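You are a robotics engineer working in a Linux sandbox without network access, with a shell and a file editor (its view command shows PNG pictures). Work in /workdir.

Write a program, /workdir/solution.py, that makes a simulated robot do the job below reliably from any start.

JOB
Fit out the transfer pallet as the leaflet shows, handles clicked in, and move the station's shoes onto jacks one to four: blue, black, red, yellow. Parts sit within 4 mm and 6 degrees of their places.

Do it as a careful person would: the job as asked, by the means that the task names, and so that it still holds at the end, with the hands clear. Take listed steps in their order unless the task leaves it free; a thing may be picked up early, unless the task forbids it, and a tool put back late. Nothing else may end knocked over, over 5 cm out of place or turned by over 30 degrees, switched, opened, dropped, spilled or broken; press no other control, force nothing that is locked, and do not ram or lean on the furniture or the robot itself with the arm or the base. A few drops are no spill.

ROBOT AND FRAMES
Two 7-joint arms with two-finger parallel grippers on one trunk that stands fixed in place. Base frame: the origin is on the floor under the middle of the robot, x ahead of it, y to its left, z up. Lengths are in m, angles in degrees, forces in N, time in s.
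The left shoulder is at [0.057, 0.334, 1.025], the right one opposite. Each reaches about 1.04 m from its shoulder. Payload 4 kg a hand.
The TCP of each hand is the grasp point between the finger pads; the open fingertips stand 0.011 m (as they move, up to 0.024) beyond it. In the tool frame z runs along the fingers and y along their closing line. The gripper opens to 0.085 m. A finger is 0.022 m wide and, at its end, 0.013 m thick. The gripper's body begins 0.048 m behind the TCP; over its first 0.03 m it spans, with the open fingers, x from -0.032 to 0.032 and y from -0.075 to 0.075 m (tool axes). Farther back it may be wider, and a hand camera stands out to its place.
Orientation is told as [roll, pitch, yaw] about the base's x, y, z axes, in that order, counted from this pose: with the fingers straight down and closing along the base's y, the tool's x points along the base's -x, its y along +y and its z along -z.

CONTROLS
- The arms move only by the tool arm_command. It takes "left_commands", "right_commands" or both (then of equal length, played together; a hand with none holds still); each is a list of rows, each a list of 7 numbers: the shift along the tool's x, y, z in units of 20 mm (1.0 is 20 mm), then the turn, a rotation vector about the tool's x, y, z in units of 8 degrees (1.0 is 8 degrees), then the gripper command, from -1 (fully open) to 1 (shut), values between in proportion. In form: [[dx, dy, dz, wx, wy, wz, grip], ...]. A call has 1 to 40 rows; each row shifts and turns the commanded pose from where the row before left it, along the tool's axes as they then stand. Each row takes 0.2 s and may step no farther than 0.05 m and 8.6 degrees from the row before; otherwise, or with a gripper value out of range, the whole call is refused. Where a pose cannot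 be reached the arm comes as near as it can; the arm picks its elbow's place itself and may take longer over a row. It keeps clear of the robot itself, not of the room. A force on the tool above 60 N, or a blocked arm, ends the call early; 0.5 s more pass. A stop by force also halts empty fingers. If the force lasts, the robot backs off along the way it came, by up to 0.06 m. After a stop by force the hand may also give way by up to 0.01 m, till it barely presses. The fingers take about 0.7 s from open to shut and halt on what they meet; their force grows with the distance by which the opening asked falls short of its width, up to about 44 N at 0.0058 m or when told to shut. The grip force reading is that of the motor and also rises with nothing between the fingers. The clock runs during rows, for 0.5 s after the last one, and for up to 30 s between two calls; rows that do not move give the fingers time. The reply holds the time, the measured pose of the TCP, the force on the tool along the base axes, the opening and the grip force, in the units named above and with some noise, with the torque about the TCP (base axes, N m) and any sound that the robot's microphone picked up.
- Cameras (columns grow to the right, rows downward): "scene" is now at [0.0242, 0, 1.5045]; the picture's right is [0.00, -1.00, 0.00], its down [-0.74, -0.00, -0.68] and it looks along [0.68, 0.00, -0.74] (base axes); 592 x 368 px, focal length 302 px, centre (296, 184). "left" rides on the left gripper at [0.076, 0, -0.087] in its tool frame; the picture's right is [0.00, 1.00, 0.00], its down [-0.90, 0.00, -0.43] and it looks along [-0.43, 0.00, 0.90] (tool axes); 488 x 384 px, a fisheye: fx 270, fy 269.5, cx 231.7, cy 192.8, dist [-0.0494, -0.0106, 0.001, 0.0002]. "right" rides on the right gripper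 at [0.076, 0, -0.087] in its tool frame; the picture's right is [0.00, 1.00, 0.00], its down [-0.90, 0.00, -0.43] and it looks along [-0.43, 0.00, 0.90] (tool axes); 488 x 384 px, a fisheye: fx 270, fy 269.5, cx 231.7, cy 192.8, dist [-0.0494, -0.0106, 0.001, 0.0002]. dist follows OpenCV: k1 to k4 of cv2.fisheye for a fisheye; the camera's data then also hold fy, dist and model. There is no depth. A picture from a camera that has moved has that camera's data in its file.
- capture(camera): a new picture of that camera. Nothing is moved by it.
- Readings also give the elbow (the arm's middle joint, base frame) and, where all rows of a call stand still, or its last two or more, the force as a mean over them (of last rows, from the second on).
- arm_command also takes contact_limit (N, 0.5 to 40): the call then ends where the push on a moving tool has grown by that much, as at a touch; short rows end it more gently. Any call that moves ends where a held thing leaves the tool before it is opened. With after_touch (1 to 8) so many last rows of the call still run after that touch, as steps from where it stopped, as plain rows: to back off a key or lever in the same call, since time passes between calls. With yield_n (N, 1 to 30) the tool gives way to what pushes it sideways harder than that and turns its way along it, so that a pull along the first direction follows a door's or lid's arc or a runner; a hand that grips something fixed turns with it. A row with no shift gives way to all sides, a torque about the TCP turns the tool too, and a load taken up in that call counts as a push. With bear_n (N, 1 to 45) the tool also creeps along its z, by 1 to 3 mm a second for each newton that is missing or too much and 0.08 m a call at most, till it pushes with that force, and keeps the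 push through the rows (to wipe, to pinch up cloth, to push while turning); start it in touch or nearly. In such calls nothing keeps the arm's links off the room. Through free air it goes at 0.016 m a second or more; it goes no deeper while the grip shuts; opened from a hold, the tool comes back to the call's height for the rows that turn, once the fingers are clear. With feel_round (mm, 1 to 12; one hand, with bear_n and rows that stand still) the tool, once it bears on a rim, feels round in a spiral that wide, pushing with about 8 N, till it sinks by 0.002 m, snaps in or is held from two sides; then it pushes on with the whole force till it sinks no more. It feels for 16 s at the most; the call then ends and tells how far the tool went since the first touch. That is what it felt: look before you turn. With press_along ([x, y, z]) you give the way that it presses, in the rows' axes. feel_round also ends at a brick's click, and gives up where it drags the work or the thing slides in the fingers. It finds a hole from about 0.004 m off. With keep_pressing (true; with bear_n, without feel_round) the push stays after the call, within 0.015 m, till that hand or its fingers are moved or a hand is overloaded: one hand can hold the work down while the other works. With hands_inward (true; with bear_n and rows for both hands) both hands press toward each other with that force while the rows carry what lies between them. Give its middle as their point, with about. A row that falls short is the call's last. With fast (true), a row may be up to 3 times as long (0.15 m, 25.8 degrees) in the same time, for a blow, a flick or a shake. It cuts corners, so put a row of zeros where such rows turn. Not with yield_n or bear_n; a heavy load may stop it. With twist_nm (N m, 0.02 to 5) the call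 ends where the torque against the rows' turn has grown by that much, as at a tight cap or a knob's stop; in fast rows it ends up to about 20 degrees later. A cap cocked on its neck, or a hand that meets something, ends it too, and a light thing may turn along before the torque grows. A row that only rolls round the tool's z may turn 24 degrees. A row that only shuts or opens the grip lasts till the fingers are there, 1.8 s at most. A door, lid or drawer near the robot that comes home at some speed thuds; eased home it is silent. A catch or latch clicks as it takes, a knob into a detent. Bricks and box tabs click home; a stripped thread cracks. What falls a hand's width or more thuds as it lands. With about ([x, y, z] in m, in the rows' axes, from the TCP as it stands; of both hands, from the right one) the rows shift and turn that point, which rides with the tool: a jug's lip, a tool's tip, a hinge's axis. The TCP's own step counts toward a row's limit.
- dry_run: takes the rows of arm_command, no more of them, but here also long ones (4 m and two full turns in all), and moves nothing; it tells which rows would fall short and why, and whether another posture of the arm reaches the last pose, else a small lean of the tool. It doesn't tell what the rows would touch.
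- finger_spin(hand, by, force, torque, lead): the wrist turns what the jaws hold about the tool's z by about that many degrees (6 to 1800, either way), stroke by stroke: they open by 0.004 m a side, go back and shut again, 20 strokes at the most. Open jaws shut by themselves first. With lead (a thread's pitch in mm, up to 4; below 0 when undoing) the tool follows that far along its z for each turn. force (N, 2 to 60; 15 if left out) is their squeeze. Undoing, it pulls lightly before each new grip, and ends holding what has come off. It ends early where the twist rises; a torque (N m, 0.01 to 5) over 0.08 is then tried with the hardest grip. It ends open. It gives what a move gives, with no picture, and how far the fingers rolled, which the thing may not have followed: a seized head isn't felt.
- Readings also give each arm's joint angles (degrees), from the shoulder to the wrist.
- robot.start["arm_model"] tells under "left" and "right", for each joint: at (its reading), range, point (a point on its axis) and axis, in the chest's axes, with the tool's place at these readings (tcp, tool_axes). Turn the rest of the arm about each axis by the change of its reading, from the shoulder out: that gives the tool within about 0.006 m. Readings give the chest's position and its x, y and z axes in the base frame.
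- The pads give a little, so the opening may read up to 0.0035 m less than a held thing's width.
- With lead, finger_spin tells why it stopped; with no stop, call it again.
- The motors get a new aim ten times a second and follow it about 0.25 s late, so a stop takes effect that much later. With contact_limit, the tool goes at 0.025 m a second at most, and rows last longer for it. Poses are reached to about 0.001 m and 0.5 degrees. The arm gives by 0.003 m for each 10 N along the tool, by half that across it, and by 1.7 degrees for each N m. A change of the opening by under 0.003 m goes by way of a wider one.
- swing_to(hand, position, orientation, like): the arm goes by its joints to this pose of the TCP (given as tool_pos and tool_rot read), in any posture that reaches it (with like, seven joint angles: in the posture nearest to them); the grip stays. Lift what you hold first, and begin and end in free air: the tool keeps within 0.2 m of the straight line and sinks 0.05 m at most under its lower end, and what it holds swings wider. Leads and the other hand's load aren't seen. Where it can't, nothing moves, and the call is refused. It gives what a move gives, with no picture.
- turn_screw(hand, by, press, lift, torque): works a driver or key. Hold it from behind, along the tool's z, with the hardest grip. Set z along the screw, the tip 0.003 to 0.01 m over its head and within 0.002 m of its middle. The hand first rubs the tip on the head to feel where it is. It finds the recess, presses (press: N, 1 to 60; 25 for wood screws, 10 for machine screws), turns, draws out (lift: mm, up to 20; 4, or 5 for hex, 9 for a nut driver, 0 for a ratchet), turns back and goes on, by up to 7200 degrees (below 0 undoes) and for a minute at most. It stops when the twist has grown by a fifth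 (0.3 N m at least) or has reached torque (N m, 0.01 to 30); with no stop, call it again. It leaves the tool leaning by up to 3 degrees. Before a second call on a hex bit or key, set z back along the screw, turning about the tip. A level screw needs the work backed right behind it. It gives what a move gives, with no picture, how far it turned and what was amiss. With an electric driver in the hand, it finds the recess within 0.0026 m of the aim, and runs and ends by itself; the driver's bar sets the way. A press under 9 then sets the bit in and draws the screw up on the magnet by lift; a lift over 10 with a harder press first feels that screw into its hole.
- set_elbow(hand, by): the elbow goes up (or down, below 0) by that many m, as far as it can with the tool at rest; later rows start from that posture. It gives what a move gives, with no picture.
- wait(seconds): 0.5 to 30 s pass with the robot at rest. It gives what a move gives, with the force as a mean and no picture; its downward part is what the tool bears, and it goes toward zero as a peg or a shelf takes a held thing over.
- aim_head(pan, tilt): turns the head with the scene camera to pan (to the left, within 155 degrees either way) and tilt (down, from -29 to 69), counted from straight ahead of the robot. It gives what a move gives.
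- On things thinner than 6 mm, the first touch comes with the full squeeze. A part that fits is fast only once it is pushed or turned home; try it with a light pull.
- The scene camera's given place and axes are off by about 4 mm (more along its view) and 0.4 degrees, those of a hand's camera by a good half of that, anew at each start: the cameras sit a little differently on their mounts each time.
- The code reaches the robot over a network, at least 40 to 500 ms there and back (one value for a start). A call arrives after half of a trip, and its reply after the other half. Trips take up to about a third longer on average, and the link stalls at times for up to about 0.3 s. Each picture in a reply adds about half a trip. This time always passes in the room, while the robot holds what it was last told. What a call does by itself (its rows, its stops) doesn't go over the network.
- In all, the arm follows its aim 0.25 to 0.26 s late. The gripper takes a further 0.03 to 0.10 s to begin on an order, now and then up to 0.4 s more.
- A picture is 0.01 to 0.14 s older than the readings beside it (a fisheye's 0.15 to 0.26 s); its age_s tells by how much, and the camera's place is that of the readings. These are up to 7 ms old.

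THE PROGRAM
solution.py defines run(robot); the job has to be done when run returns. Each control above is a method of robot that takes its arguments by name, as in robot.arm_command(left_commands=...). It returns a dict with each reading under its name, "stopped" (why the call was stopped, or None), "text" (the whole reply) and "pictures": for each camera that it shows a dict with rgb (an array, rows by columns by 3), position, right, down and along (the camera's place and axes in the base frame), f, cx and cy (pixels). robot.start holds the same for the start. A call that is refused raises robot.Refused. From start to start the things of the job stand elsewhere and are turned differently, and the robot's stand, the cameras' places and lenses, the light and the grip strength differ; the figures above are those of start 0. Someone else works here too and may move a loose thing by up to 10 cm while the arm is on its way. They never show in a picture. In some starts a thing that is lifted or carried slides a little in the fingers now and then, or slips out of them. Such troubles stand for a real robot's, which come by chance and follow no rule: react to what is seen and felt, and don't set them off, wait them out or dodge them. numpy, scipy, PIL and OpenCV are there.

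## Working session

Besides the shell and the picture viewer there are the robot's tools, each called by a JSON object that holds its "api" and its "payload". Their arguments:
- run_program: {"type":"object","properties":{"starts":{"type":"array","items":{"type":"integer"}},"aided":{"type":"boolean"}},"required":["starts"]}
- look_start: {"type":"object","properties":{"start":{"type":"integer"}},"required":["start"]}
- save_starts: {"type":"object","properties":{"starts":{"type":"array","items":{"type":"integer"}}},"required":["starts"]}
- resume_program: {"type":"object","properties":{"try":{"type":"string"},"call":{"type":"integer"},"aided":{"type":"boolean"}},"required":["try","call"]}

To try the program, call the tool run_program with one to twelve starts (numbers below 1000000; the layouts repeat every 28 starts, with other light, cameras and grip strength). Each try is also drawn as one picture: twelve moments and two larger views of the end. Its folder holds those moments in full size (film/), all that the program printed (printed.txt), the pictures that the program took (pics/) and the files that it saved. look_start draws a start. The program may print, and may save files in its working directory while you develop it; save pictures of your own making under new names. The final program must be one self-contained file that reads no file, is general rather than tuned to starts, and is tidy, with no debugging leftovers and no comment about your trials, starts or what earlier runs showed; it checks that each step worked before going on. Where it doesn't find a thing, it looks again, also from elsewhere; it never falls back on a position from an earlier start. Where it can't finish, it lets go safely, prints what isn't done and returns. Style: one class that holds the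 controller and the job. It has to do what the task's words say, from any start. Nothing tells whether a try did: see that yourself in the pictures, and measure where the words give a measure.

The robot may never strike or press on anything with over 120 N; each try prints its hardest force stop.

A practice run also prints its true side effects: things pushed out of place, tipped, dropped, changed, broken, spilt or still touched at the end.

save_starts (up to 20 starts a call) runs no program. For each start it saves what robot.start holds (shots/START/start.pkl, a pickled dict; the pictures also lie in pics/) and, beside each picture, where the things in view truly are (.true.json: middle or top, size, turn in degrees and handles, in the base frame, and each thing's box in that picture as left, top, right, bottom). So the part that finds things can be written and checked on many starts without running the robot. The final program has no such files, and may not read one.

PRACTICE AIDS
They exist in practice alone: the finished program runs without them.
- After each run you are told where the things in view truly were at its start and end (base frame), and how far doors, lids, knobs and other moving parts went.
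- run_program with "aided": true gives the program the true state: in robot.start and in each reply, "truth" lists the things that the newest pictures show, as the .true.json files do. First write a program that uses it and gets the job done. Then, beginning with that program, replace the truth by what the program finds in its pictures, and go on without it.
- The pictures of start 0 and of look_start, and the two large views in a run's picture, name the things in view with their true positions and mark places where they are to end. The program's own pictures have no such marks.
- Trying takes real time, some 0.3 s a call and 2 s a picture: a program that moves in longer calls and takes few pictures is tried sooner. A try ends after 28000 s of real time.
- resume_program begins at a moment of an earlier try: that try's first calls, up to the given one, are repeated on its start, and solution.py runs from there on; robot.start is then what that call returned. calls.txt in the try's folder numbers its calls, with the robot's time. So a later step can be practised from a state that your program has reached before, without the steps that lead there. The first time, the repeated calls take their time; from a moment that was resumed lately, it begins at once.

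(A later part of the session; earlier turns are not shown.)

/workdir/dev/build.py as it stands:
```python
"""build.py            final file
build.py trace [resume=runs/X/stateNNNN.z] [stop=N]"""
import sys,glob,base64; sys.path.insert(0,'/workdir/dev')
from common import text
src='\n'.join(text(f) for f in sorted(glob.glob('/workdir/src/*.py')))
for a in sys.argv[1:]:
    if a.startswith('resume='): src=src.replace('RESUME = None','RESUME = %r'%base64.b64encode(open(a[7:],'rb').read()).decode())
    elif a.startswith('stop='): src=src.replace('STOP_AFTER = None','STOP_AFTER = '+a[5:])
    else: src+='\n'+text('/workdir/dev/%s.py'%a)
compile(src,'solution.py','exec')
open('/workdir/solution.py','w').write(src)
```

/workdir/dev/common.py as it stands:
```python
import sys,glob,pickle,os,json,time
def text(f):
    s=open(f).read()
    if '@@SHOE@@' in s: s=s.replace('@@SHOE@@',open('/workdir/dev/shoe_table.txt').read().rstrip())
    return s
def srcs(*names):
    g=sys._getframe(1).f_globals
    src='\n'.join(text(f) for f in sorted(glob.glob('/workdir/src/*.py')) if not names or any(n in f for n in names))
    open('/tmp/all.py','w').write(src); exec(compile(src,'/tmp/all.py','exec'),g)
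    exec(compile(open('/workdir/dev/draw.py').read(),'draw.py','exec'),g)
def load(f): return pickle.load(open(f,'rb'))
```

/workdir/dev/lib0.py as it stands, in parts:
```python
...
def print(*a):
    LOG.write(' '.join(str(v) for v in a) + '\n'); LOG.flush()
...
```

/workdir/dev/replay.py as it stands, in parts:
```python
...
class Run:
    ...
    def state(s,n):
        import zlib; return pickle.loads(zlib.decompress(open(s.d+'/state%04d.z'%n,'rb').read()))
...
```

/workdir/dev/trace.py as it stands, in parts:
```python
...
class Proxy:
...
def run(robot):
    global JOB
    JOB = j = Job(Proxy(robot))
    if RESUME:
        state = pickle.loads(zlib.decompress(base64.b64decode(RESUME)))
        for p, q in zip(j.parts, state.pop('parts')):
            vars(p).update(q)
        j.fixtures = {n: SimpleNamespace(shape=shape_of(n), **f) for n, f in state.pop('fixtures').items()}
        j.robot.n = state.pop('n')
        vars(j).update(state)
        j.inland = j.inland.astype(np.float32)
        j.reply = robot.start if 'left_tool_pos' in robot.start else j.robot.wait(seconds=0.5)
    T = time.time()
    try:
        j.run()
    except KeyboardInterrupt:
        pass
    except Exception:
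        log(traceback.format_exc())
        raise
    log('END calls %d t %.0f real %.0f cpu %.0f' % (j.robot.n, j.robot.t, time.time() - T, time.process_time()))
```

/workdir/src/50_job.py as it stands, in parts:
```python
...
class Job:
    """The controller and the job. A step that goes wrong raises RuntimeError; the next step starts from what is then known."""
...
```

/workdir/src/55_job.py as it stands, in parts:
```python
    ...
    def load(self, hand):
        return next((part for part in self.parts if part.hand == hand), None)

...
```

{"api": "resume_program", "payload": {"try": "011_start2", "call": 54, "aided": true}}

```text
start 2: the program crashed; ended at 102 s after 0 calls; force stops 0; side effects: none; picture: runs/012_start2/film.png
truly, at the start (base frame, m): jack post middle [0.658, 0.333, 0.774], turned 153.0 degrees; toe rest middle [0.633, -0.122, 0.788], turned -29.0 degrees; jack post middle [0.569, 0.284, 0.774], turned 162.0 degrees; toe rest middle [0.523, -0.345, 0.788], turned -69.0 degrees; jack post middle [0.55, 0.117, 0.774], turned -141.0 degrees; toe rest middle [0.633, -0.288, 0.788], turned 166.0 degrees; jack post middle [0.552, -0.102, 0.774], turned 162.0 degrees; toe rest middle [0.548, -0.392, 0.788], turned 60.0 degrees; small lasted shoe middle [0.749, 0.283, 0.771], turned -64.0 degrees; small lasted shoe middle [0.759, 0.131, 0.828], turned 180.0 degrees; small lasted shoe middle [0.759, 0.043, 0.828], turned 180.0 degrees; small lasted shoe middle [0.759, -0.045, 0.828], turned 180.0 degrees; pallet handle middle [0.593, -0.355, 0.774], turned 0.0 degrees; pallet handle middle [0.593, -0.48, 0.774], turned 0.0 degrees; transfer pallet middle [0.76, -0.345, 0.752], turned -90.0 degrees
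truly, at the end (base frame, m): jack post middle [0.658, 0.333, 0.774], turned 153.0 degrees; toe rest middle [0.633, -0.122, 0.788], turned -29.0 degrees; jack post middle [0.569, 0.284, 0.774], turned 162.0 degrees; toe rest middle [0.523, -0.345, 0.788], turned -69.0 degrees; jack post middle [0.55, 0.117, 0.774], turned -141.0 degrees; toe rest middle [0.633, -0.288, 0.788], turned 166.0 degrees; jack post middle [0.552, -0.102, 0.774], turned 162.0 degrees; toe rest middle [0.548, -0.392, 0.788], turned 60.0 degrees; small lasted shoe middle [0.749, 0.283, 0.771], turned -64.0 degrees; small lasted shoe middle [0.759, 0.131, 0.828], turned 180.0 degrees; small lasted shoe middle [0.759, 0.043, 0.828], turned 180.0 degrees; small lasted shoe middle [0.759, -0.045, 0.828], turned 180.0 degrees; pallet handle middle [0.593, -0.355, 0.774], turned 0.0 degrees; pallet handle middle [0.593, -0.48, 0.774], turned 0.0 degrees; transfer pallet middle [0.76, -0.345, 0.752], turned -90.0 degrees; leaflet middle [1.014, -0.171, 0.873], turned -98.0 degrees
Traceback (most recent call last):
  File "solution.py", line 1888, in run
    JOB = j = Job(Proxy(robot))
              ~~~^^^^^^^^^^^^^^
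  File "solution.py", line 1039, in __init__
    self.aim = {hand: self.measured(hand) for hand in HANDS}
                      ~~~~~~~~~~~~~^^^^^^
  File "solution.py", line 1230, in measured
    return pose(self.reply[hand + '_tool_pos'], turn('xyz', *self.reply[hand + '_tool_rot']) @ np.diag([-1.0, 1.0, -1.0]))
                ~~~~~~~~~~^^^^^^^^^^^^^^^^^^^^
KeyError: 'left_tool_pos'
```

```bash
cd /workdir && python3 - <<'EOF'
s=open('dev/trace.py').read()
s=s.replace("    JOB = j = Job(Proxy(robot))\n","    proxy = Proxy(robot)\n    if 'left_tool_pos' not in robot.start:\n        proxy.start = proxy.wait(seconds=0.5)\n    JOB = j = Job(proxy)\n")
s=s.replace("j.robot.n = state.pop('n')","j.robot.n += state.pop('n')").replace("        j.reply = robot.start if 'left_tool_pos' in robot.start else j.robot.wait(seconds=0.5)\n","")
open('dev/trace.py','w').write(s)
EOF
python3 dev/build.py trace resume=runs/011_start2/state0054.z
```

```text
(no output)
```

{"api": "resume_program", "payload": {"try": "011_start2", "call": 54, "aided": true}}

```text
start 2: the program ran to its end; ended at 2209 s after 1008 calls; force stops 0; side effects: none; picture: runs/013_start2/film.png
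truly, at the start (base frame, m): jack post middle [0.658, 0.333, 0.774], turned 153.0 degrees; toe rest middle [0.633, -0.122, 0.788], turned -29.0 degrees; jack post middle [0.569, 0.284, 0.774], turned 162.0 degrees; toe rest middle [0.523, -0.345, 0.788], turned -69.0 degrees; jack post middle [0.55, 0.117, 0.774], turned -141.0 degrees; toe rest middle [0.633, -0.288, 0.788], turned 166.0 degrees; jack post middle [0.552, -0.102, 0.774], turned 162.0 degrees; toe rest middle [0.548, -0.392, 0.788], turned 60.0 degrees; small lasted shoe middle [0.749, 0.283, 0.771], turned -64.0 degrees; small lasted shoe middle [0.759, 0.131, 0.828], turned 180.0 degrees; small lasted shoe middle [0.759, 0.043, 0.828], turned 180.0 degrees; small lasted shoe middle [0.759, -0.045, 0.828], turned 180.0 degrees; pallet handle middle [0.593, -0.355, 0.774], turned 0.0 degrees; pallet handle middle [0.593, -0.48, 0.774], turned 0.0 degrees; transfer pallet middle [0.76, -0.345, 0.752], turned -90.0 degrees
truly, at the end (base frame, m): jack post middle [0.619, 0.347, 0.756], turned 151.0 degrees; toe rest middle [0.7, -0.213, 0.799], turned -90.0 degrees; jack post middle [0.569, 0.281, 0.774], turned 162.0 degrees; toe rest middle [0.701, -0.388, 0.798], turned -90.0 degrees; jack post middle [0.817, -0.389, 0.784], turned 90.0 degrees; toe rest middle [0.702, -0.301, 0.798], turned -90.0 degrees; jack post middle [0.818, -0.478, 0.784], turned 90.0 degrees; toe rest middle [0.702, -0.477, 0.798], turned 90.0 degrees; small lasted shoe middle [0.784, -0.289, 0.787], turned -98.0 degrees; small lasted shoe middle [0.759, 0.131, 0.828], turned 180.0 degrees; small lasted shoe middle [0.759, 0.043, 0.828], turned 180.0 degrees; small lasted shoe middle [0.759, -0.045, 0.828], turned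 180.0 degrees; pallet handle middle [0.76, -0.148, 0.781], turned -90.0 degrees; pallet handle middle [0.76, -0.542, 0.781], turned 90.0 degrees
t hand did not get where it was sent
Setback: the left hand did not get where it was sent
Setback: the left hand did not get where it was sent
Setback: the left hand did not get where it was sent
Setback: the left hand did not get where it was sent
Setback: the left hand did not get where it was sent
Setback: the left hand did not get where it was sent
Setback: the left hand did not get where it was sent
Setback: the left hand did not get where it was sent
Setback: the left hand did not get where it was sent
Setback: the left hand did not get where it was sent
Setback: the left hand did not get where it was sent
Setback: the left hand did not get where it was sent
Setback: the left hand did not get where it was sent
Setback: the left hand did not get where it was sent
Setback: the left hand did not get where it was sent
Setback: the left hand did not get where it was sent
Setback: the left hand did not get where it was sent
Setback: the left hand did not get where it was sent
Setback: the left hand did not get where it was sent
Setback: the left hand did not get where it was sent
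Setback: the left hand did not get where it was sent
Setback: the left hand did not get where it was sent
Setback: the left hand did not get where it was sent
Setback: the left hand did not get where it was sent
Setback: the left hand did not get where it was sent
Setback: the left hand did not get where it was sent
Setback: the left hand did not get where it was sent
Setback: the left hand did not get where it was sent
Setback: the red has left the right hand
Setback: something near the red has moved
Setback: something near the red has moved
Setback: something near the red has moved
Setback: something near the red has moved
Setback: something near the red has moved
Setback: something near the red has moved
Setback: something near the red has moved
Setback: something near the red has moved
Setback: the yellow is not where it was
Setback: the yellow is not where it was
Setback: the yellow is not where it was
Setback: the yellow is not where it was
Setback: the yellow is not where it was
Setback: the yellow is not where it was
Setback: the yellow is not where it was
Setback: the yellow is not where it was
Setback: the yellow is not where it was
Setback: the yellow is not where it was
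Not done: post at 132 mm from the middle; post at 44 mm from the middle; blue at 132 mm from the middle; black at 44 mm from the middle; red at -44 mm from the middle; yellow at -132 mm from the middle
```

```bash
cd /workdir; wc runs/013_start2/log.txt; grep -E "^#|SETBACK|END|lose|set_down|hand_over|press_home|lower|abandon|!" runs/013_start2/log.txt | cut -c1-190 | uniq | head -130
```

```text
  713 11522 57731 runs/013_start2/log.txt
#55 t103 fetch handle [593 -481 743][90 0 0] cost 0.4 right at [-5 0 36] z [-0.3 0 -1] y [0 1 0] w 14 o 40 tilt 15 az -90 str 0.4
#71 t136 deliver handle
  #71 t136 set_down cost 0.0 pallet [760 -542 749][-180 0 0] tilt 15 az -1 str 0.0
    #79 lower -> True over -0.2 (5s)
      #81 arm_command ! heard: snap
    #81 press_home -> True [-0.3 -0.2 0.5][-0.3 -0.3 0] 
#85 t157 fetch rest [632 -122 739][61 0 0] cost 5.0 right at [9 0 76] z [0.5 0 -0.9] y [0 -1 0] w 30 o 56 tilt 30 az 61 str 0.3
#100 t201 deliver rest
  #100 t201 set_down cost 4.4 None [630 260 739][45 0 0] tilt 30 az 45 str 0.0
    #108 lower -> True over 1.6 (4s)
    #108 press_home -> True [0.1 -0.3 1.6][-0.2 0.3 0] 
#112 t234 fetch handle [592 -355 743][91 0 0] cost 11.4 right at [23 0 56] z [-0.3 0 -1] y [0 -1 0] w 14 o 40 tilt 15 az -89 str 0.2
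#127 t257 deliver handle
  #127 t257 hand_over cost 8.1 at [-19 0 52] z [0.9 0 -0.5] y [0 -1 0] w 14 o 40
#148 t298 deliver handle
  #148 t298 set_down cost 2.7 pallet [760 -148 750][0 0 0] tilt 61 az 0 str 1.1
    #154 lower -> True over 8.0 (3s)
      #160 arm_command ! heard: snap
    #160 press_home -> True [1.3 -1 -0.2][-0.3 -0.7 0.1] (7s)
#164 t323 fetch post [550 117 739][129 0 0] cost 0.6 right at [5 0 30] z [0.3 0 -1] y [0 -1 0] w 36 o 64 tilt 15 az 129 str 0.4
#180 t363 deliver post
  #180 t363 set_down cost 0.2 pallet [818 -388 750][0 0 0] tilt 15 az 1 str 0.2
    #188 lower -> False over 13.1 (5s)
    #194 lower -> False over 11.4 (3s)
    #197 lower -> False over 11.8 
    #200 lower -> False over 11.5 
    #206 lower -> False over 11.2 (5s)
    #212 lower -> True over -1.0 (6s)
    #212 press_home -> True [-0.7 0.3 -1][-0.1 -0.4 0] 
#216 t414 fetch post [552 -101 739][72 0 0] cost 0.9 right at [3 0 37] z [0.3 0 -1] y [0 -1 0] w 36 o 64 tilt 15 az 72 str 0.2
#230 t440 deliver post
  #230 t440 set_down cost 0.6 pallet [818 -478 751][0 0 0] tilt 15 az 0 str 0.5
    #238 lower -> False over 12.6 (4s)
    #246 lower -> True over 3.1 (4s)
    #250 press_home -> True [0 0.1 -6.9][-0.3 -0.2 0] (4s)
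#254 t473 fetch post [569 285 739][72 0 0] cost 6.1 left at [0 -5 27] z [0 -0.3 -1] y [-1 0 0] w 68 o 85 tilt 15 az -18 str 0.7
    #259 t490 lose red [763 352 754][115 11 -81]
  SETBACK something near the post has moved
#260 t492 search red
#274 search -> | [763 352 755][115 12 -81] (19s)
#274 t513 fetch post [569 285 739][72 0 0] cost 6.1 left at [0 -5 27] z [0 -0.3 -1] y [-1 0 0] w 68 o 85 tilt 15 az -18 str 0.7
#288 t541 deliver post
  #288 t541 set_down cost 4.8 None [640 -120 739][90 0 0] tilt 15 az 1 str 0.2
      #289 arm_command ! left hand out of reach, approached as far as the arm can: row 10 (row 10: joint 1 at its end (1 is at the shoulder); short by 0.024 m and 1.0 degrees)
      #290 arm_command ! left hand out of reach, approached as far as the arm can: row 2 (row 2: joint 1 at its end (1 is at the shoulder); short by 0.027 m and 1.0 degrees)
      #291 arm_command ! left hand out of reach, approached as far as the arm can: row 2 (row 2: joint 1 at its end (1 is at the shoulder); short by 0.031 m and 1.0 degrees)
  SETBACK the left hand did not get where it was sent
#291 t550 deliver post
  #291 t550 set_down cost 4.8 None [640 -120 739][90 0 0] tilt 15 az 1 str 0.2
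      #292 arm_command ! left hand out of reach, approached as far as the arm can: row 2 (row 2: joint 1 at its end (1 is at the shoulder); short by 0.031 m and 1.0 degrees)
      #293 arm_command ! left hand out of reach, approached as far as the arm can: row 2 (row 2: joint 1 at its end (1 is at the shoulder); short by 0.025 m and 1.0 degrees)
      #294 arm_command ! left hand out of reach, approached as far as the arm can: row 2 (row 2: joint 1 at its end (1 is at the shoulder); short by 0.026 m and 1.0 degrees)
  SETBACK the left hand did not get where it was sent
#294 t556 deliver post
  #294 t556 set_down cost 4.8 None [640 -120 739][90 0 0] tilt 15 az 1 str 0.2
      #295 arm_command ! left hand out of reach, approached as far as the arm can: row 2 (row 2: joint 1 at its end (1 is at the shoulder); short by 0.032 m and 1.0 degrees)
      #296 arm_command ! left hand out of reach, approached as far as the arm can: row 2 (row 2: joint 1 at its end (1 is at the shoulder); short by 0.026 m and 1.0 degrees)
      #297 arm_command ! left hand out of reach, approached as far as the arm can: row 2 (row 2: joint 1 at its end (1 is at the shoulder); short by 0.032 m and 1.0 degrees)
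  SETBACK the left hand did not get where it was sent
#297 t561 deliver post
  #297 t561 set_down cost 4.8 None [640 -120 739][90 0 0] tilt 15 az 1 str 0.2
      #298 arm_command ! left hand out of reach, approached as far as the arm can: row 2 (row 2: joint 1 at its end (1 is at the shoulder); short by 0.032 m and 1.0 degrees)
      #299 arm_command ! left hand out of reach, approached as far as the arm can: row 2 (row 2: joint 1 at its end (1 is at the shoulder); short by 0.031 m and 1.0 degrees)
      #300 arm_command ! left hand out of reach, approached as far as the arm can: row 2 (row 2: joint 1 at its end (1 is at the shoulder); short by 0.032 m and 1.0 degrees)
  SETBACK the left hand did not get where it was sent
#300 t567 deliver post
  #300 t567 set_down cost 4.8 None [640 -120 739][90 0 0] tilt 15 az 1 str 0.2
      #301 arm_command ! left hand out of reach, approached as far as the arm can: row 2 (row 2: joint 1 at its end (1 is at the shoulder); short by 0.031 m and 1.0 degrees)
      #302 arm_command ! left hand out of reach, approached as far as the arm can: row 2 (row 2: joint 1 at its end (1 is at the shoulder); short by 0.032 m and 1.0 degrees)
      #303 arm_command ! left hand out of reach, approached as far as the arm can: row 2 (row 2: joint 1 at its end (1 is at the shoulder); short by 0.032 m and 1.0 degrees)
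  SETBACK the left hand did not get where it was sent
#303 t572 deliver post
  #303 t572 set_down cost 4.8 None [640 -120 739][90 0 0] tilt 15 az 1 str 0.2
      #304 arm_command ! left hand out of reach, approached as far as the arm can: row 2 (row 2: joint 1 at its end (1 is at the shoulder); short by 0.032 m and 1.0 degrees)
      #305 arm_command ! left hand out of reach, approached as far as the arm can: row 2 (row 2: joint 1 at its end (1 is at the shoulder); short by 0.031 m and 1.0 degrees)
      #306 arm_command ! left hand out of reach, approached as far as the arm can: row 2 (row 2: joint 1 at its end (1 is at the shoulder); short by 0.032 m and 1.0 degrees)
  SETBACK the left hand did not get where it was sent
#306 t578 deliver post
  #306 t578 set_down cost 4.8 None [640 -120 739][90 0 0] tilt 15 az 1 str 0.2
      #307 arm_command ! left hand out of reach, approached as far as the arm can: row 2 (row 2: joint 1 at its end (1 is at the shoulder); short by 0.032 m and 1.0 degrees)
      #308 arm_command ! left hand out of reach, approached as far as the arm can: row 2 (row 2: joint 1 at its end (1 is at the shoulder); short by 0.031 m and 1.0 degrees)
      #309 arm_command ! left hand out of reach, approached as far as the arm can: row 2 (row 2: joint 1 at its end (1 is at the shoulder); short by 0.032 m and 1.0 degrees)
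  SETBACK the left hand did not get where it was sent
#309 t584 deliver post
  #309 t584 set_down cost 4.8 None [640 -120 739][90 0 0] tilt 15 az 1 str 0.2
      #310 arm_command ! left hand out of reach, approached as far as the arm can: row 2 (row 2: joint 1 at its end (1 is at the shoulder); short by 0.031 m and 1.0 degrees)
      #311 arm_command ! left hand out of reach, approached as far as the arm can: row 2 (row 2: joint 1 at its end (1 is at the shoulder); short by 0.033 m and 1.0 degrees)
      #312 arm_command ! left hand out of reach, approached as far as the arm can: row 2 (row 2: joint 1 at its end (1 is at the shoulder); short by 0.03 m and 1.0 degrees)
  SETBACK the left hand did not get where it was sent
#312 t590 deliver post
  #312 t590 set_down cost 4.8 None [640 -120 739][90 0 0] tilt 15 az 1 str 0.2
      #313 arm_command ! left hand out of reach, approached as far as the arm can: row 2 (row 2: joint 1 at its end (1 is at the shoulder); short by 0.031 m and 1.0 degrees)
      #314 arm_command ! left hand out of reach, approached as far as the arm can: row 2 (row 2: joint 1 at its end (1 is at the shoulder); short by 0.03 m and 1.0 degrees)
      #315 arm_command ! left hand out of reach, approached as far as the arm can: row 2 (row 2: joint 1 at its end (1 is at the shoulder); short by 0.026 m and 1.0 degrees)
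  SETBACK the left hand did not get where it was sent
#315 t597 deliver post
  #315 t597 set_down cost 4.8 None [640 -120 739][90 0 0] tilt 15 az 1 str 0.2
      #316 arm_command ! left hand out of reach, approached as far as the arm can: row 2 (row 2: joint 1 at its end (1 is at the shoulder); short by 0.032 m and 1.0 degrees)
      #317 arm_command ! left hand out of reach, approached as far as the arm can: row 2 (row 2: joint 1 at its end (1 is at the shoulder); short by 0.031 m and 1.0 degrees)
      #318 arm_command ! left hand out of reach, approached as far as the arm can: row 2 (row 2: joint 1 at its end (1 is at the shoulder); short by 0.031 m and 1.0 degrees)
  SETBACK the left hand did not get where it was sent
#318 t604 deliver post
  #318 t604 set_down cost 4.8 None [640 -120 739][90 0 0] tilt 15 az 1 str 0.2
      #319 arm_command ! left hand out of reach, approached as far as the arm can: row 2 (row 2: joint 1 at its end (1 is at the shoulder); short by 0.031 m and 1.0 degrees)
      #320 arm_command ! left hand out of reach, approached as far as the arm can: row 2 (row 2: joint 1 at its end (1 is at the shoulder); short by 0.03 m and 1.0 degrees)
      #321 arm_command ! left hand out of reach, approached as far as the arm can: row 2 (row 2: joint 1 at its end (1 is at the shoulder); short by 0.032 m and 1.0 degrees)
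  SETBACK the left hand did not get where it was sent
#321 t611 deliver post
  #321 t611 set_down cost 4.8 None [640 -120 739][90 0 0] tilt 15 az 1 str 0.2
      #322 arm_command ! left hand out of reach, approached as far as the arm can: row 2 (row 2: joint 1 at its end (1 is at the shoulder); short by 0.033 m and 1.0 degrees)
      #323 arm_command ! left hand out of reach, approached as far as the arm can: row 2 (row 2: joint 1 at its end (1 is at the shoulder); short by 0.032 m and 1.0 degrees)
      #324 arm_command ! left hand out of reach, approached as far as the arm can: row 2 (row 2: joint 1 at its end (1 is at the shoulder); short by 0.031 m and 1.0 degrees)
  SETBACK the left hand did not get where it was sent
#324 t617 deliver post
  #324 t617 set_down cost 4.8 None [640 -120 739][90 0 0] tilt 15 az 1 str 0.2
      #325 arm_command ! left hand out of reach, approached as far as the arm can: row 2 (row 2: joint 1 at its end (1 is at the shoulder); short by 0.031 m and 1.0 degrees)
      #326 arm_command ! left hand out of reach, approached as far as the arm can: row 2 (row 2: joint 1 at its end (1 is at the shoulder); short by 0.032 m and 1.0 degrees)
      #327 arm_command ! left hand out of reach, approached as far as the arm can: row 2 (row 2: joint 1 at its end (1 is at the shoulder); short by 0.03 m and 1.0 degrees)
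  SETBACK the left hand did not get where it was sent
#327 t624 deliver post
  #327 t624 set_down cost 4.8 None [640 -120 739][90 0 0] tilt 15 az 1 str 0.2
      #328 arm_command ! left hand out of reach, approached as far as the arm can: row 2 (row 2: joint 1 at its end (1 is at the shoulder); short by 0.033 m and 1.0 degrees)
      #329 arm_command ! left hand out of reach, approached as far as the arm can: row 2 (row 2: joint 1 at its end (1 is at the shoulder); short by 0.031 m and 1.0 degrees)
      #330 arm_command ! left hand out of reach, approached as far as the arm can: row 2 (row 2: joint 1 at its end (1 is at the shoulder); short by 0.032 m and 1.0 degrees)
  SETBACK the left hand did not get where it was sent
#330 t631 deliver post
  #330 t631 set_down cost 4.8 None [640 -120 739][90 0 0] tilt 15 az 1 str 0.2
      #331 arm_command ! left hand out of reach, approached as far as the arm can: row 2 (row 2: joint 1 at its end (1 is at the shoulder); short by 0.033 m and 1.0 degrees)
      #332 arm_command ! left hand out of reach, approached as far as the arm can: row 2 (row 2: joint 1 at its end (1 is at the shoulder); short by 0.031 m and 1.0 degrees)
      #333 arm_command ! left hand out of reach, approached as far as the arm can: row 2 (row 2: joint 1 at its end (1 is at the shoulder); short by 0.031 m and 1.0 degrees)
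```

View /workdir/runs/013_start2/film.png

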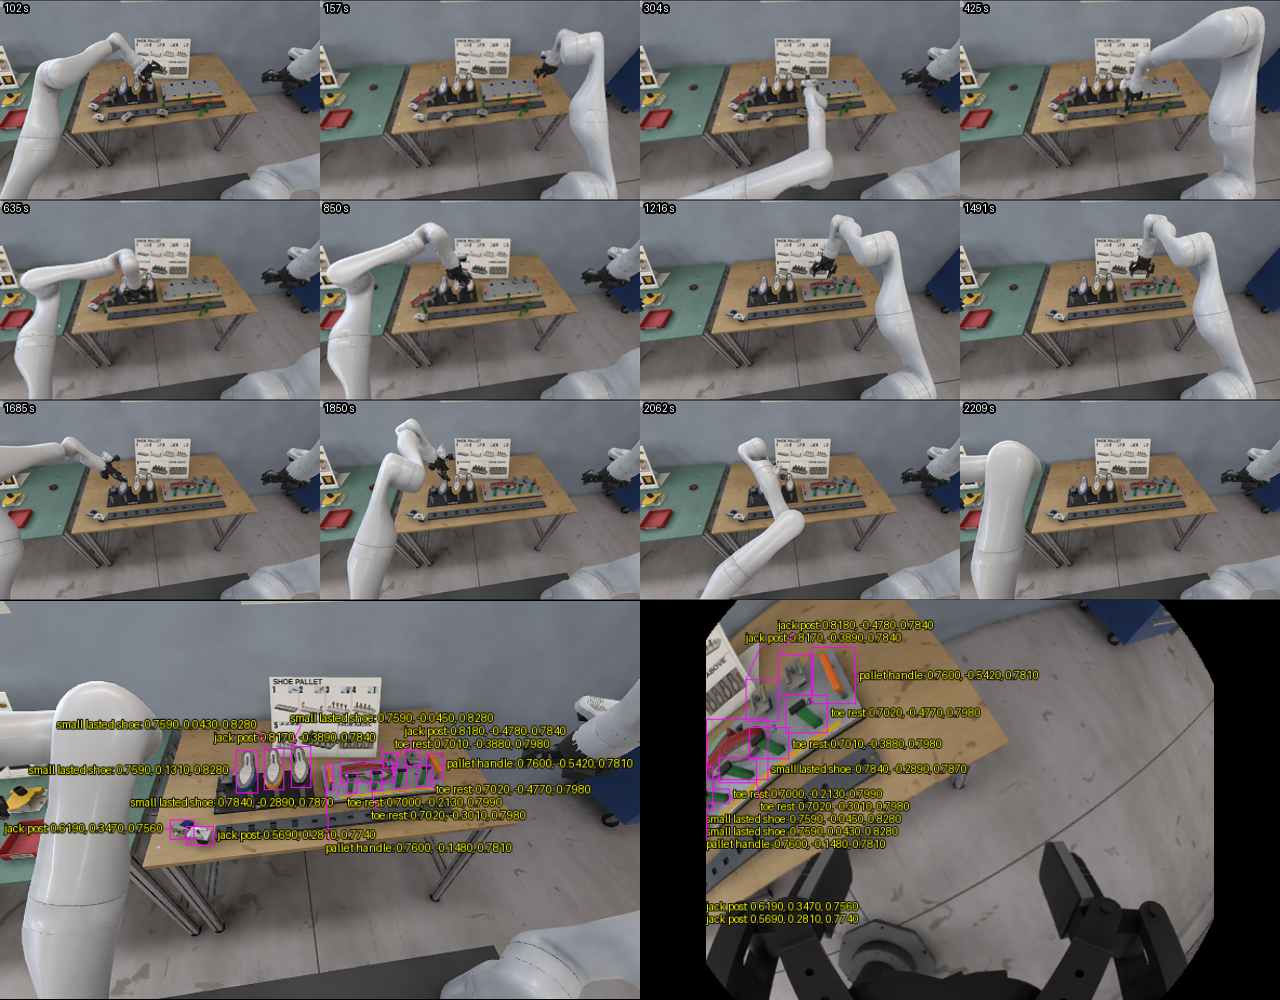

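```bash
cd /workdir && awk '/^#3[3-9][0-9]|^#[4-9][0-9][0-9] /{f=1} f' runs/013_start2/log.txt | grep -E "^#|SETBACK|END|lose|hand_over|press_home|lower|abandon|heard" | grep -v "deliver post\|did not get where" | cut -c1-150 | uniq | head -75; python3 - <<'EOF'
import pickle,numpy as np
s=pickle.load(open('/workdir/shots/0/start.pkl','rb'))
for h in ('left','right'):
    m=s['arm_model'][h]
    print(h,{k:v for k,v in m.items() if k!='joints'})
    for j in m['joints']: print('  ',j)
EOF
```

```text
  #342 t657 abandon post
    #344 t664 lose post [569 280 739][72 0 0]
#346 t668 search post
#360 search -> | [570 281 739][72 0 0] (17s)
#360 t692 fetch post [658 333 739][-117 0 0] cost 7.7 left at [2 0 50] z [-0.5 0 -0.9] y [0 1 0] w 36 o 52 tilt 30 az 63 str 0.5
  #435 t852 abandon post
    #437 t863 lose post [656 333 738][-117 0 0]
#439 t866 search post
#454 search -> | [656 333 739][-117 0 0] (18s)
#454 t886 fetch rest [630 260 739][45 0 0] cost 1.2 right at [9 0 76] z [0.5 0 -0.9] y [0 -1 0] w 30 o 56 tilt 30 az 45 str 0.0
#470 t916 deliver rest
    #478 lower -> True over 1.3 (5s)
    #478 press_home -> True [-0.6 -1.3 1.3][-0.3 -0.1 -0.4] 
#482 t935 fetch rest [633 -288 739][-105 0 0] cost 0.3 right at [0 -5 67] z [0 -0.3 -1] y [1 0 0] w 12 o 40 tilt 15 az 165 str 0.0
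#497 t955 deliver rest
    #505 lower -> True over -0.3 (5s)
    #505 press_home -> True [0.1 -1.8 -0.3][-0.1 0.1 0.2] 
#509 t973 fetch rest [523 -345 739][20 0 0] cost 0.4 right at [0 5 67] z [0 0.3 -1] y [-1 0 0] w 12 o 40 tilt 15 az 110 str 0.1
#523 t995 deliver rest
    #529 lower -> False over 14.3 (4s)
    #537 lower -> True over 0.2 (6s)
    #537 press_home -> True [-2.1 0.2 0.2][0.1 0.1 -0.1] 
#541 t1019 fetch rest [548 -393 739][-26 0 0] cost 0.3 right at [0 0 74] z [0 0 -1] y [0 -1 0] w 30 o 56 tilt 0 az -22 str 0.0
#556 t1038 deliver rest
    #561 lower -> True over 0.7 (4s)
    #561 press_home -> True [-0.4 -0.6 0.7][-0.2 -0.2 0.2] 
#565 t1052 fetch red [763 352 755][115 12 -81] cost 18.4 left at [-96 5 64] z [-0.5 0.9 0] y [0 0 -1] w 43 o 52 tilt 42 az -76 str 0.2
#581 t1092 deliver red
  #581 t1092 hand_over cost 14.1 at [-114 6 66] z [0.7 -0.7 -0.2] y [-0.2 0.2 -1] w 37 o 63
#602 t1140 deliver red
    #603 t1149 lose red [823 -323 873][-12 -5 40]
  SETBACK the red has left the right hand
#603 t1149 search red
    #618 t1172 lose rest [701 -213 749][0 0 0]
#618 search -> rest| [834 -238 776][82 5 -79] (39s)
#618 t1172 search rest
#632 search -> | [703 -213 749][0 -3 0] (25s)
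#632 t1216 fetch red [834 -238 776][82 5 -79] cost 53.0 right at [-111 7 67] z [0.3 0.9 -0.2] y [-0.1 -0.2 -1] w 39 o 48 tilt 10 az 65 str 0.4
    #636 t1227 lose rest [703 -213 749][0 -3 0]
    #636 t1227 lose rest [701 -301 749][0 0 0]
  SETBACK something near the red has moved
#637 t1230 search rest
#652 search -> | [703 -213 750][-1 -3 0] (27s)
#652 t1251 fetch red [834 -238 776][82 5 -79] cost 53.0 right at [-111 7 67] z [0.3 0.9 -0.2] y [-0.1 -0.2 -1] w 39 o 48 tilt 10 az 65 str 0.4
    #656 t1273 lose rest [703 -213 750][-1 -3 0]
    #656 t1273 lose rest [702 -301 749][0 0 0]
  SETBACK something near the red has moved
#657 t1276 search rest
#672 search -> | [705 -215 750][1 -4 -1] (26s)
#672 t1297 fetch red [834 -238 776][82 5 -79] cost 53.3 right at [-113 1 67] z [0.3 0.9 -0.2] y [-0.1 -0.2 -1] w 37 o 52 tilt 10 az 65 str 0.4
    #676 t1322 lose rest [705 -215 750][1 -4 -1]
  SETBACK something near the red has moved
#677 t1325 search rest
#692 search -> | [703 -214 750][-179 3 0] (23s)
#692 t1345 fetch red [834 -238 776][82 5 -79] cost 53.3 right at [-113 1 67] z [0.3 0.9 -0.2] y [-0.1 -0.2 -1] w 37 o 52 tilt 10 az 65 str 0.4
    #696 t1367 lose rest [703 -214 750][-179 3 0]
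    #696 t1367 lose rest [702 -301 749][-179 0 0]
  SETBACK something near the red has moved
#697 t1370 search rest
#712 search -> | [703 -213 748][-1 -3 0] (29s)
#712 t1391 fetch red [834 -238 776][82 5 -79] cost 53.0 right at [-111 7 67] z [0.3 0.9 -0.2] y [-0.1 -0.2 -1] w 39 o 48 tilt 10 az 65 str 0.4
    #716 t1421 lose rest [701 -389 749][0 0 0]
    #716 t1421 lose rest [703 -213 748][-1 -3 0]
    #716 t1421 lose rest [702 -301 749][-179 0 0]
  SETBACK something near the red has moved
#717 t1424 search rest
#732 search -> rest| [702 -389 749][180 0 0] (42s)
#732 t1444 search rest
#746 search -> | [703 -214 748][-1 -3 0] (24s)
#746 t1491 fetch red [834 -238 776][82 5 -79] cost 53.0 right at [-111 7 67] z [0.3 0.9 -0.2] y [-0.1 -0.2 -1] w 39 o 48 tilt 10 az 65 str 0.4
    #750 t1507 lose rest [703 -214 748][-1 -3 0]
    #750 t1507 lose rest [702 -301 749][180 0 0]
  SETBACK something near the red has moved
#751 t1510 search rest
#766 search -> | [703 -213 750][-180 3 0] (26s)Traceback (most recent call last):
  File "<stdin>", line 4, in <module>
KeyError: 'arm_model'
```

```bash
cd /workdir && grep -rl arm_model dev runs/*/printed.txt runs/*/log.txt 2>/dev/null | head; ls runs/002_start1 runs/004_start0; python3 - <<'EOF'
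import pickle,glob
s=pickle.load(open('/workdir/shots/0/start.pkl','rb')); print(s.keys())
for f in glob.glob('/workdir/runs/002_start1/*.pkl'):
    d=pickle.load(open(f,'rb'))
    if isinstance(d,dict) and 'arm_model' in d: print(f); print(d['arm_model']); break
EOF
sed -n '/^#565/,/^#603/p' runs/013_start2/log.txt | cut -c1-200; sed -n '/^#164/,/^#254/p' runs/013_start2/log.txt | grep -v "settle\|STOP" | cut -c1-200
```

```text
dev/e1.py
runs/004_start0/printed.txt
runs/002_start1:
pics

runs/004_start0:
calls.txt
film
film.png
han_a.pkl
jack_a.pkl
jack_b.pkl
leaf_a.pkl
leaf_b.pkl
pal_a.pkl
pal_b.pkl
pal_c.pkl
pics
printed.txt
scene_a.pkl
shoe_a.pkl
shoe_b.pkl
solution.py
dict_keys(['stopped', 'text', 't', 'left_tool_pos', 'left_tool_rot', 'left_wrist_force', 'left_wrist_torque', 'left_gripper_width', 'left_grasp_force', 'left_joint angles', 'left_elbow', 'right_tool_pos', 'right_tool_rot', 'right_wrist_force', 'right_wrist_torque', 'right_gripper_width', 'right_grasp_force', 'right_joint angles', 'right_elbow', 'chest position', 'chest axes', 'head pan, tilt', 'pictures'])
#565 t1052 fetch red [763 352 755][115 12 -81] cost 18.4 left at [-96 5 64] z [-0.5 0.9 0] y [0 0 -1] w 43 o 52 tilt 42 az -76 str 0.2
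    track red pic 570 m0.81 l0.95 c0.9 base [-1 1.4 0.8][-1 1 0.1] T[-1.3 1.2 1.2] y-64 t81
    track red pic 574 m0.64 l0.72 c0.6 base [-0.1 -0.4 -1][0.4 0.2 -0.6] T[-1.5 0.9 0.2] y-64 t81
    track red pic 578 m0.72 l0.89 c0.7 base [-3.3 1.8 -2][1.3 0.3 6.6] T[-0.8 0.7 -0.8] y-58 t79
    track red pic 578 m0.72 l0.90 c0.7 tool [0 0 -0.1][0.2 0 0] 
    track red pic 581 m0.70 l0.86 c0.7 tool [-0.1 -0.1 0][0.3 0 0.1] 
    #581 sight_load -> hold vs grip [5.5 -2.6 0.2][-4.5 0 -5] T[-1.9 0.4 -0.4] y-58 t79 
#581 t1092 deliver red
  #581 t1092 hand_over cost 14.1 at [-114 6 66] z [0.7 -0.7 -0.2] y [-0.2 0.2 -1] w 37 o 63
    track red pic 584 m0.59 l0.75 c0.7 tool [0 -0.1 0][-0.2 -0.4 0.3] 
    track red pic 584 m0.59 l0.75 c0.7 tool [0 -0.1 -0.1][0.1 -0.1 0.1] 
    #584 sight_load -> hold vs grip [5.5 -2.6 0.3][-4.8 -0.5 -4.7] T[-2.1 0 -2.3] y-38 t55 
    track red pic 589 m0.60 l0.67 c0.6 base [2.4 -1.8 4.4][-1.1 0.6 -0.6] T[0.3 -1.8 2] y-38 t55
    track red pic 593 m0.65 l0.77 c0.4 base [0.9 0 0.4][-0.2 0.2 -0.4] T[1.2 -1.7 2.5] y-38 t55
    track red pic 597 m0.56 l0.65 c0.3 base [0.4 -1.9 0.4][-0.4 0.1 -0.3] T[1.6 -3.6 2.9] y-38 t56
    track red pic 597 m0.54 l0.61 c0.3 tool [1 -0.4 -1.2][-0.3 0.6 0.9] 
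    track red pic 602 m0.45 l0.66 c0.4 tool [-9.4 0.5 -3.1][-1 -8.1 -1.7] 
    #602 sight_load -> hold vs grip [0.6 1.1 -1.2][-0.4 0 0] T[-5.1 9.6 12.5] y-30 t62 
#602 t1140 deliver red
  #602 t1140 set_down cost 4.0 pallet [818 -389 798][0 0 0] tilt 76 az -45 str 1.2
      #603 arm_command ! stopped in row 30 (right hand): the held thing left the tool; the commanded pose is now the measured one
    #603 t1149 lose red [823 -323 873][-12 -5 40]
  SETBACK the red has left the right hand
#603 t1149 search red
#164 t323 fetch post [550 117 739][129 0 0] cost 0.6 right at [5 0 30] z [0.3 0 -1] y [0 -1 0] w 36 o 64 tilt 15 az 129 str 0.4
    track post pic 169 m0.92 l1.00 c1.1 base [0.9 -0.1 -0.5][0.1 0.1 0.5] T[0.6 0.1 -1.6] y-141 t0
    track post pic 173 m0.73 l0.80 c1.0 base [1.3 -0.6 -0.3][0.1 0.1 0.1] T[2 -0.4 -1.8] y-141 t0
    track post pic 177 m0.64 l0.68 c1.0 base [-0.8 -0.3 0][0 0 -0.3] T[1.2 -0.8 -1.8] y-141 t0
    track post pic 177 m0.65 l0.68 c1.0 tool [-0.6 0 0.6][0 -0.9 0] 
    track post pic 180 m0.65 l0.68 c1.0 tool [-0.6 0 0.6][-0.1 -0.5 0] 
    #180 sight_load -> hold vs grip [-0.3 0.3 -0.5][-0.2 0 -0.2] T[1.4 0.5 -1.3] y-141 t0 
#180 t363 deliver post
  #180 t363 set_down cost 0.2 pallet [818 -388 750][0 0 0] tilt 15 az 1 str 0.2
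    track post pic 183 m0.74 l0.83 c1.0 tool [-0.1 0.1 -0.3][0 0.6 -0.1] 
    track post pic 183 m0.74 l0.83 c1.0 tool [-0.5 0 0.6][0 -0.8 -0.1] 
    #183 sight_load -> hold vs grip [0.2 0.4 -1.3][-0.2 1.6 -0.2] T[0.7 -0.1 -0.4] y90 t0 
    refit pallet True [0.2 -0.5 -0.4][0 0 0.1]
    #188 lower -> False over 13.1 (5s)
    track post pic 191 m0.74 l0.82 c1.0 tool [-0.6 0 0.5][0 -0.7 0] 
    #191 sight_load -> hold vs grip [0.2 0.4 -1.3][-0.2 1.6 -0.2] T[0.4 -0.9 0.4] y90 t2 
    refit pallet True [-0.3 -1.1 0.6][0 0 0]
    #194 lower -> False over 11.4 (3s)
    #197 lower -> False over 11.8 
    #200 lower -> False over 11.5 
    #206 lower -> False over 11.2 (5s)
    #212 lower -> True over -1.0 (6s)
    #212 press_home -> True [-0.7 0.3 -1][-0.1 -0.4 0] 
#216 t414 fetch post [552 -101 739][72 0 0] cost 0.9 right at [3 0 37] z [0.3 0 -1] y [0 -1 0] w 36 o 64 tilt 15 az 72 str 0.2
    track post pic 219 m0.89 l0.99 c1.1 base [1.3 0.1 -0.5][0 0 0] T[0.9 0.7 -1.6] y162 t0
    track post pic 223 m0.75 l0.81 c1.1 base [-0.4 -0.9 -0.5][0.1 0 -0.1] T[0.4 -0.1 -2.1] y162 t0
    track post pic 227 m0.69 l0.73 c1.1 base [-0.5 -0.5 0][0 0 0.5] T[0 -0.7 -2.1] y162 t0
    track post pic 227 m0.69 l0.76 c1.0 tool [0.7 0.1 -0.7][-0.2 1.2 0.1] 
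    track post pic 230 m0.70 l0.77 c1.0 tool [0.7 0.1 -0.7][-0.2 1.2 0.2] 
    #230 sight_load -> hold vs grip [-0.8 0.3 1.4][-0.1 0.4 -0.3] T[-0.7 -0.2 -1.9] y162 t0 
#230 t440 deliver post
  #230 t440 set_down cost 0.6 pallet [818 -478 751][0 0 0] tilt 15 az 0 str 0.5
    track post pic 233 m0.77 l0.88 c1.0 tool [0 0.1 -0.8][-0.1 0.5 0.1] 
    #233 sight_load -> hold vs grip [-0.8 0.3 1.4][-0.1 0.4 -0.3] T[-1.2 -0.3 -1.4] y90 t0 
    refit pallet True [-1.5 1.4 -0.4][0 0 0]
    #238 lower -> False over 12.6 (4s)
    track post pic 241 m0.76 l0.87 c1.0 tool [0 0.1 -0.8][-0.1 0.5 0.1] 
    #241 sight_load -> hold vs grip [-0.8 0.3 1.4][-0.1 0.4 -0.3] T[-0.1 0 -2.4] y90 t0 
    refit pallet True [1.1 -0.3 -0.7][0 0 0]
    #246 lower -> True over 3.1 (4s)
    #250 press_home -> True [0 0.1 -6.9][-0.3 -0.2 0] (4s)
#254 t473 fetch post [569 285 739][72 0 0] cost 6.1 left at [0 -5 27] z [0 -0.3 -1] y [-1 0 0] w 68 o 85 tilt 15 az -18 str 0.7
```

```bash
cd /workdir && head -c 2600 runs/004_start0/printed.txt; echo; cd dev; python3 replay.py 013 578 589 597 602
```

```text
dict_keys(['stopped', 'text', 't', 'left_tool_pos', 'left_tool_rot', 'left_wrist_force', 'left_wrist_torque', 'left_gripper_width', 'left_grasp_force', 'left_joint angles', 'left_elbow', 'right_tool_pos', 'right_tool_rot', 'right_wrist_force', 'right_wrist_torque', 'right_gripper_width', 'right_grasp_force', 'right_joint angles', 'right_elbow', 'chest position', 'chest axes', 'head pan, tilt', 'truth', 'pictures', 'arm_model'])
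{'left': {'at': [-33.18, 27.24, -68.31, 78.75, 25.24, 90.42, 147.45], 'range': [[-175.0, 175.0], [-126.0, 126.0], [-175.0, 175.0], [2.0, 145.0], [-175.0, 175.0], [-117.0, 117.0], [-175.0, 175.0]], 'point': [[0.06, 0.33, -0.1284], [0.0571, 0.3345, 0.0], [0.1342, 0.3925, 0.187], [0.2116, 0.4404, 0.3768], [0.3843, 0.3235, 0.3811], [0.4735, 0.2664, 0.3819], [0.4736, 0.2664, 0.2145]], 'axis': [[0.0, 0.0, -1.0], [-0.5473, 0.8369, 0.0], [0.3831, 0.2505, 0.8891], [0.4892, 0.7614, -0.4253], [0.8432, -0.5375, 0.0076], [0.5375, 0.8433, 0.0012], [0.0009, 0.0009, -1.0]], 'slides': [False, False, False, False, False, False, False], 'tcp': [0.4737, 0.2665, 0.0724], 'tool_axes': [[-1.0, -0.0007, -0.0009], [-0.0007, 1.0, 0.0009], [0.0009, 0.0009, -1.0]]}, 'right': {'at': [18.47, 23.14, -21.24, 77.42, 8.26, 80.89, 140.61], 'range': [[-175.0, 175.0], [-126.0, 126.0], [-175.0, 175.0], [2.0, 145.0], [-175.0, 175.0], [-117.0, 117.0], [-175.0, 175.0]], 'point': [[0.06, -0.33, -0.1284], [0.0617, -0.3351, 0.0], [0.1421, -0.315, 0.1935], [0.2166, -0.2838, 0.3878], [0.3717, -0.1481, 0.356], [0.4524, -0.0815, 0.3393], [0.4524, -0.0812, 0.1719]], 'axis': [[0.0, 0.0, 1.0], [-0.3168, 0.9485, 0.0], [-0.3727, -0.1245, -0.9196], [-0.6112, 0.7786, 0.1423], [-0.7626, -0.6274, 0.1571], [-0.6353, 0.7723, 0.0004], [-0.0007, -0.0011, 1.0]], 'slides': [False, False, False, False, False, False, False], 'tcp': [0.4525, -0.081, 0.0298], 'tool_axes': [[-1.0, -0.0008, -0.0007], [-0.0008, 1.0, 0.0011], [0.0007, 0.0011, -1.0]]}}
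[{'name': 'jack post', 'centre': [0.593, 0.455, 0.774], 'size': [0.036, 0.068, 0.067], 'yaw': 14.0, 'tilt': 0, 'foot_top_z': [0.74, 0.807]}, {'name': 'toe rest', 'centre': [0.525, -0.123, 0.788], 'size': [0.03, 0.012, 0.097], 'yaw': 36.0, 'tilt': 0, 'foot_top_z': [0.74, 0.837]}, {'name': 'jack post', 'centre': [0.593, 0.28, 0.778], 'size': [0.036, 0.068, 0.067], 'yaw': -90.0, 'tilt': 0, 'foot_top_z': [0.744, 0.811]}, {'name': 'toe rest', 'centre': [0.554, 0.344, 0.788], 'size': [0.03, 0.012, 0.097], 'yaw': 145.0, 'tilt': 0, 'foot_top_z': [0.74, 0.837]}, {'name': 'jack post', 'centre': [0.593, 0.21, 0.778], 'size': [0.036, 0.068, 0.067], 'yaw': -90.0, 't
```

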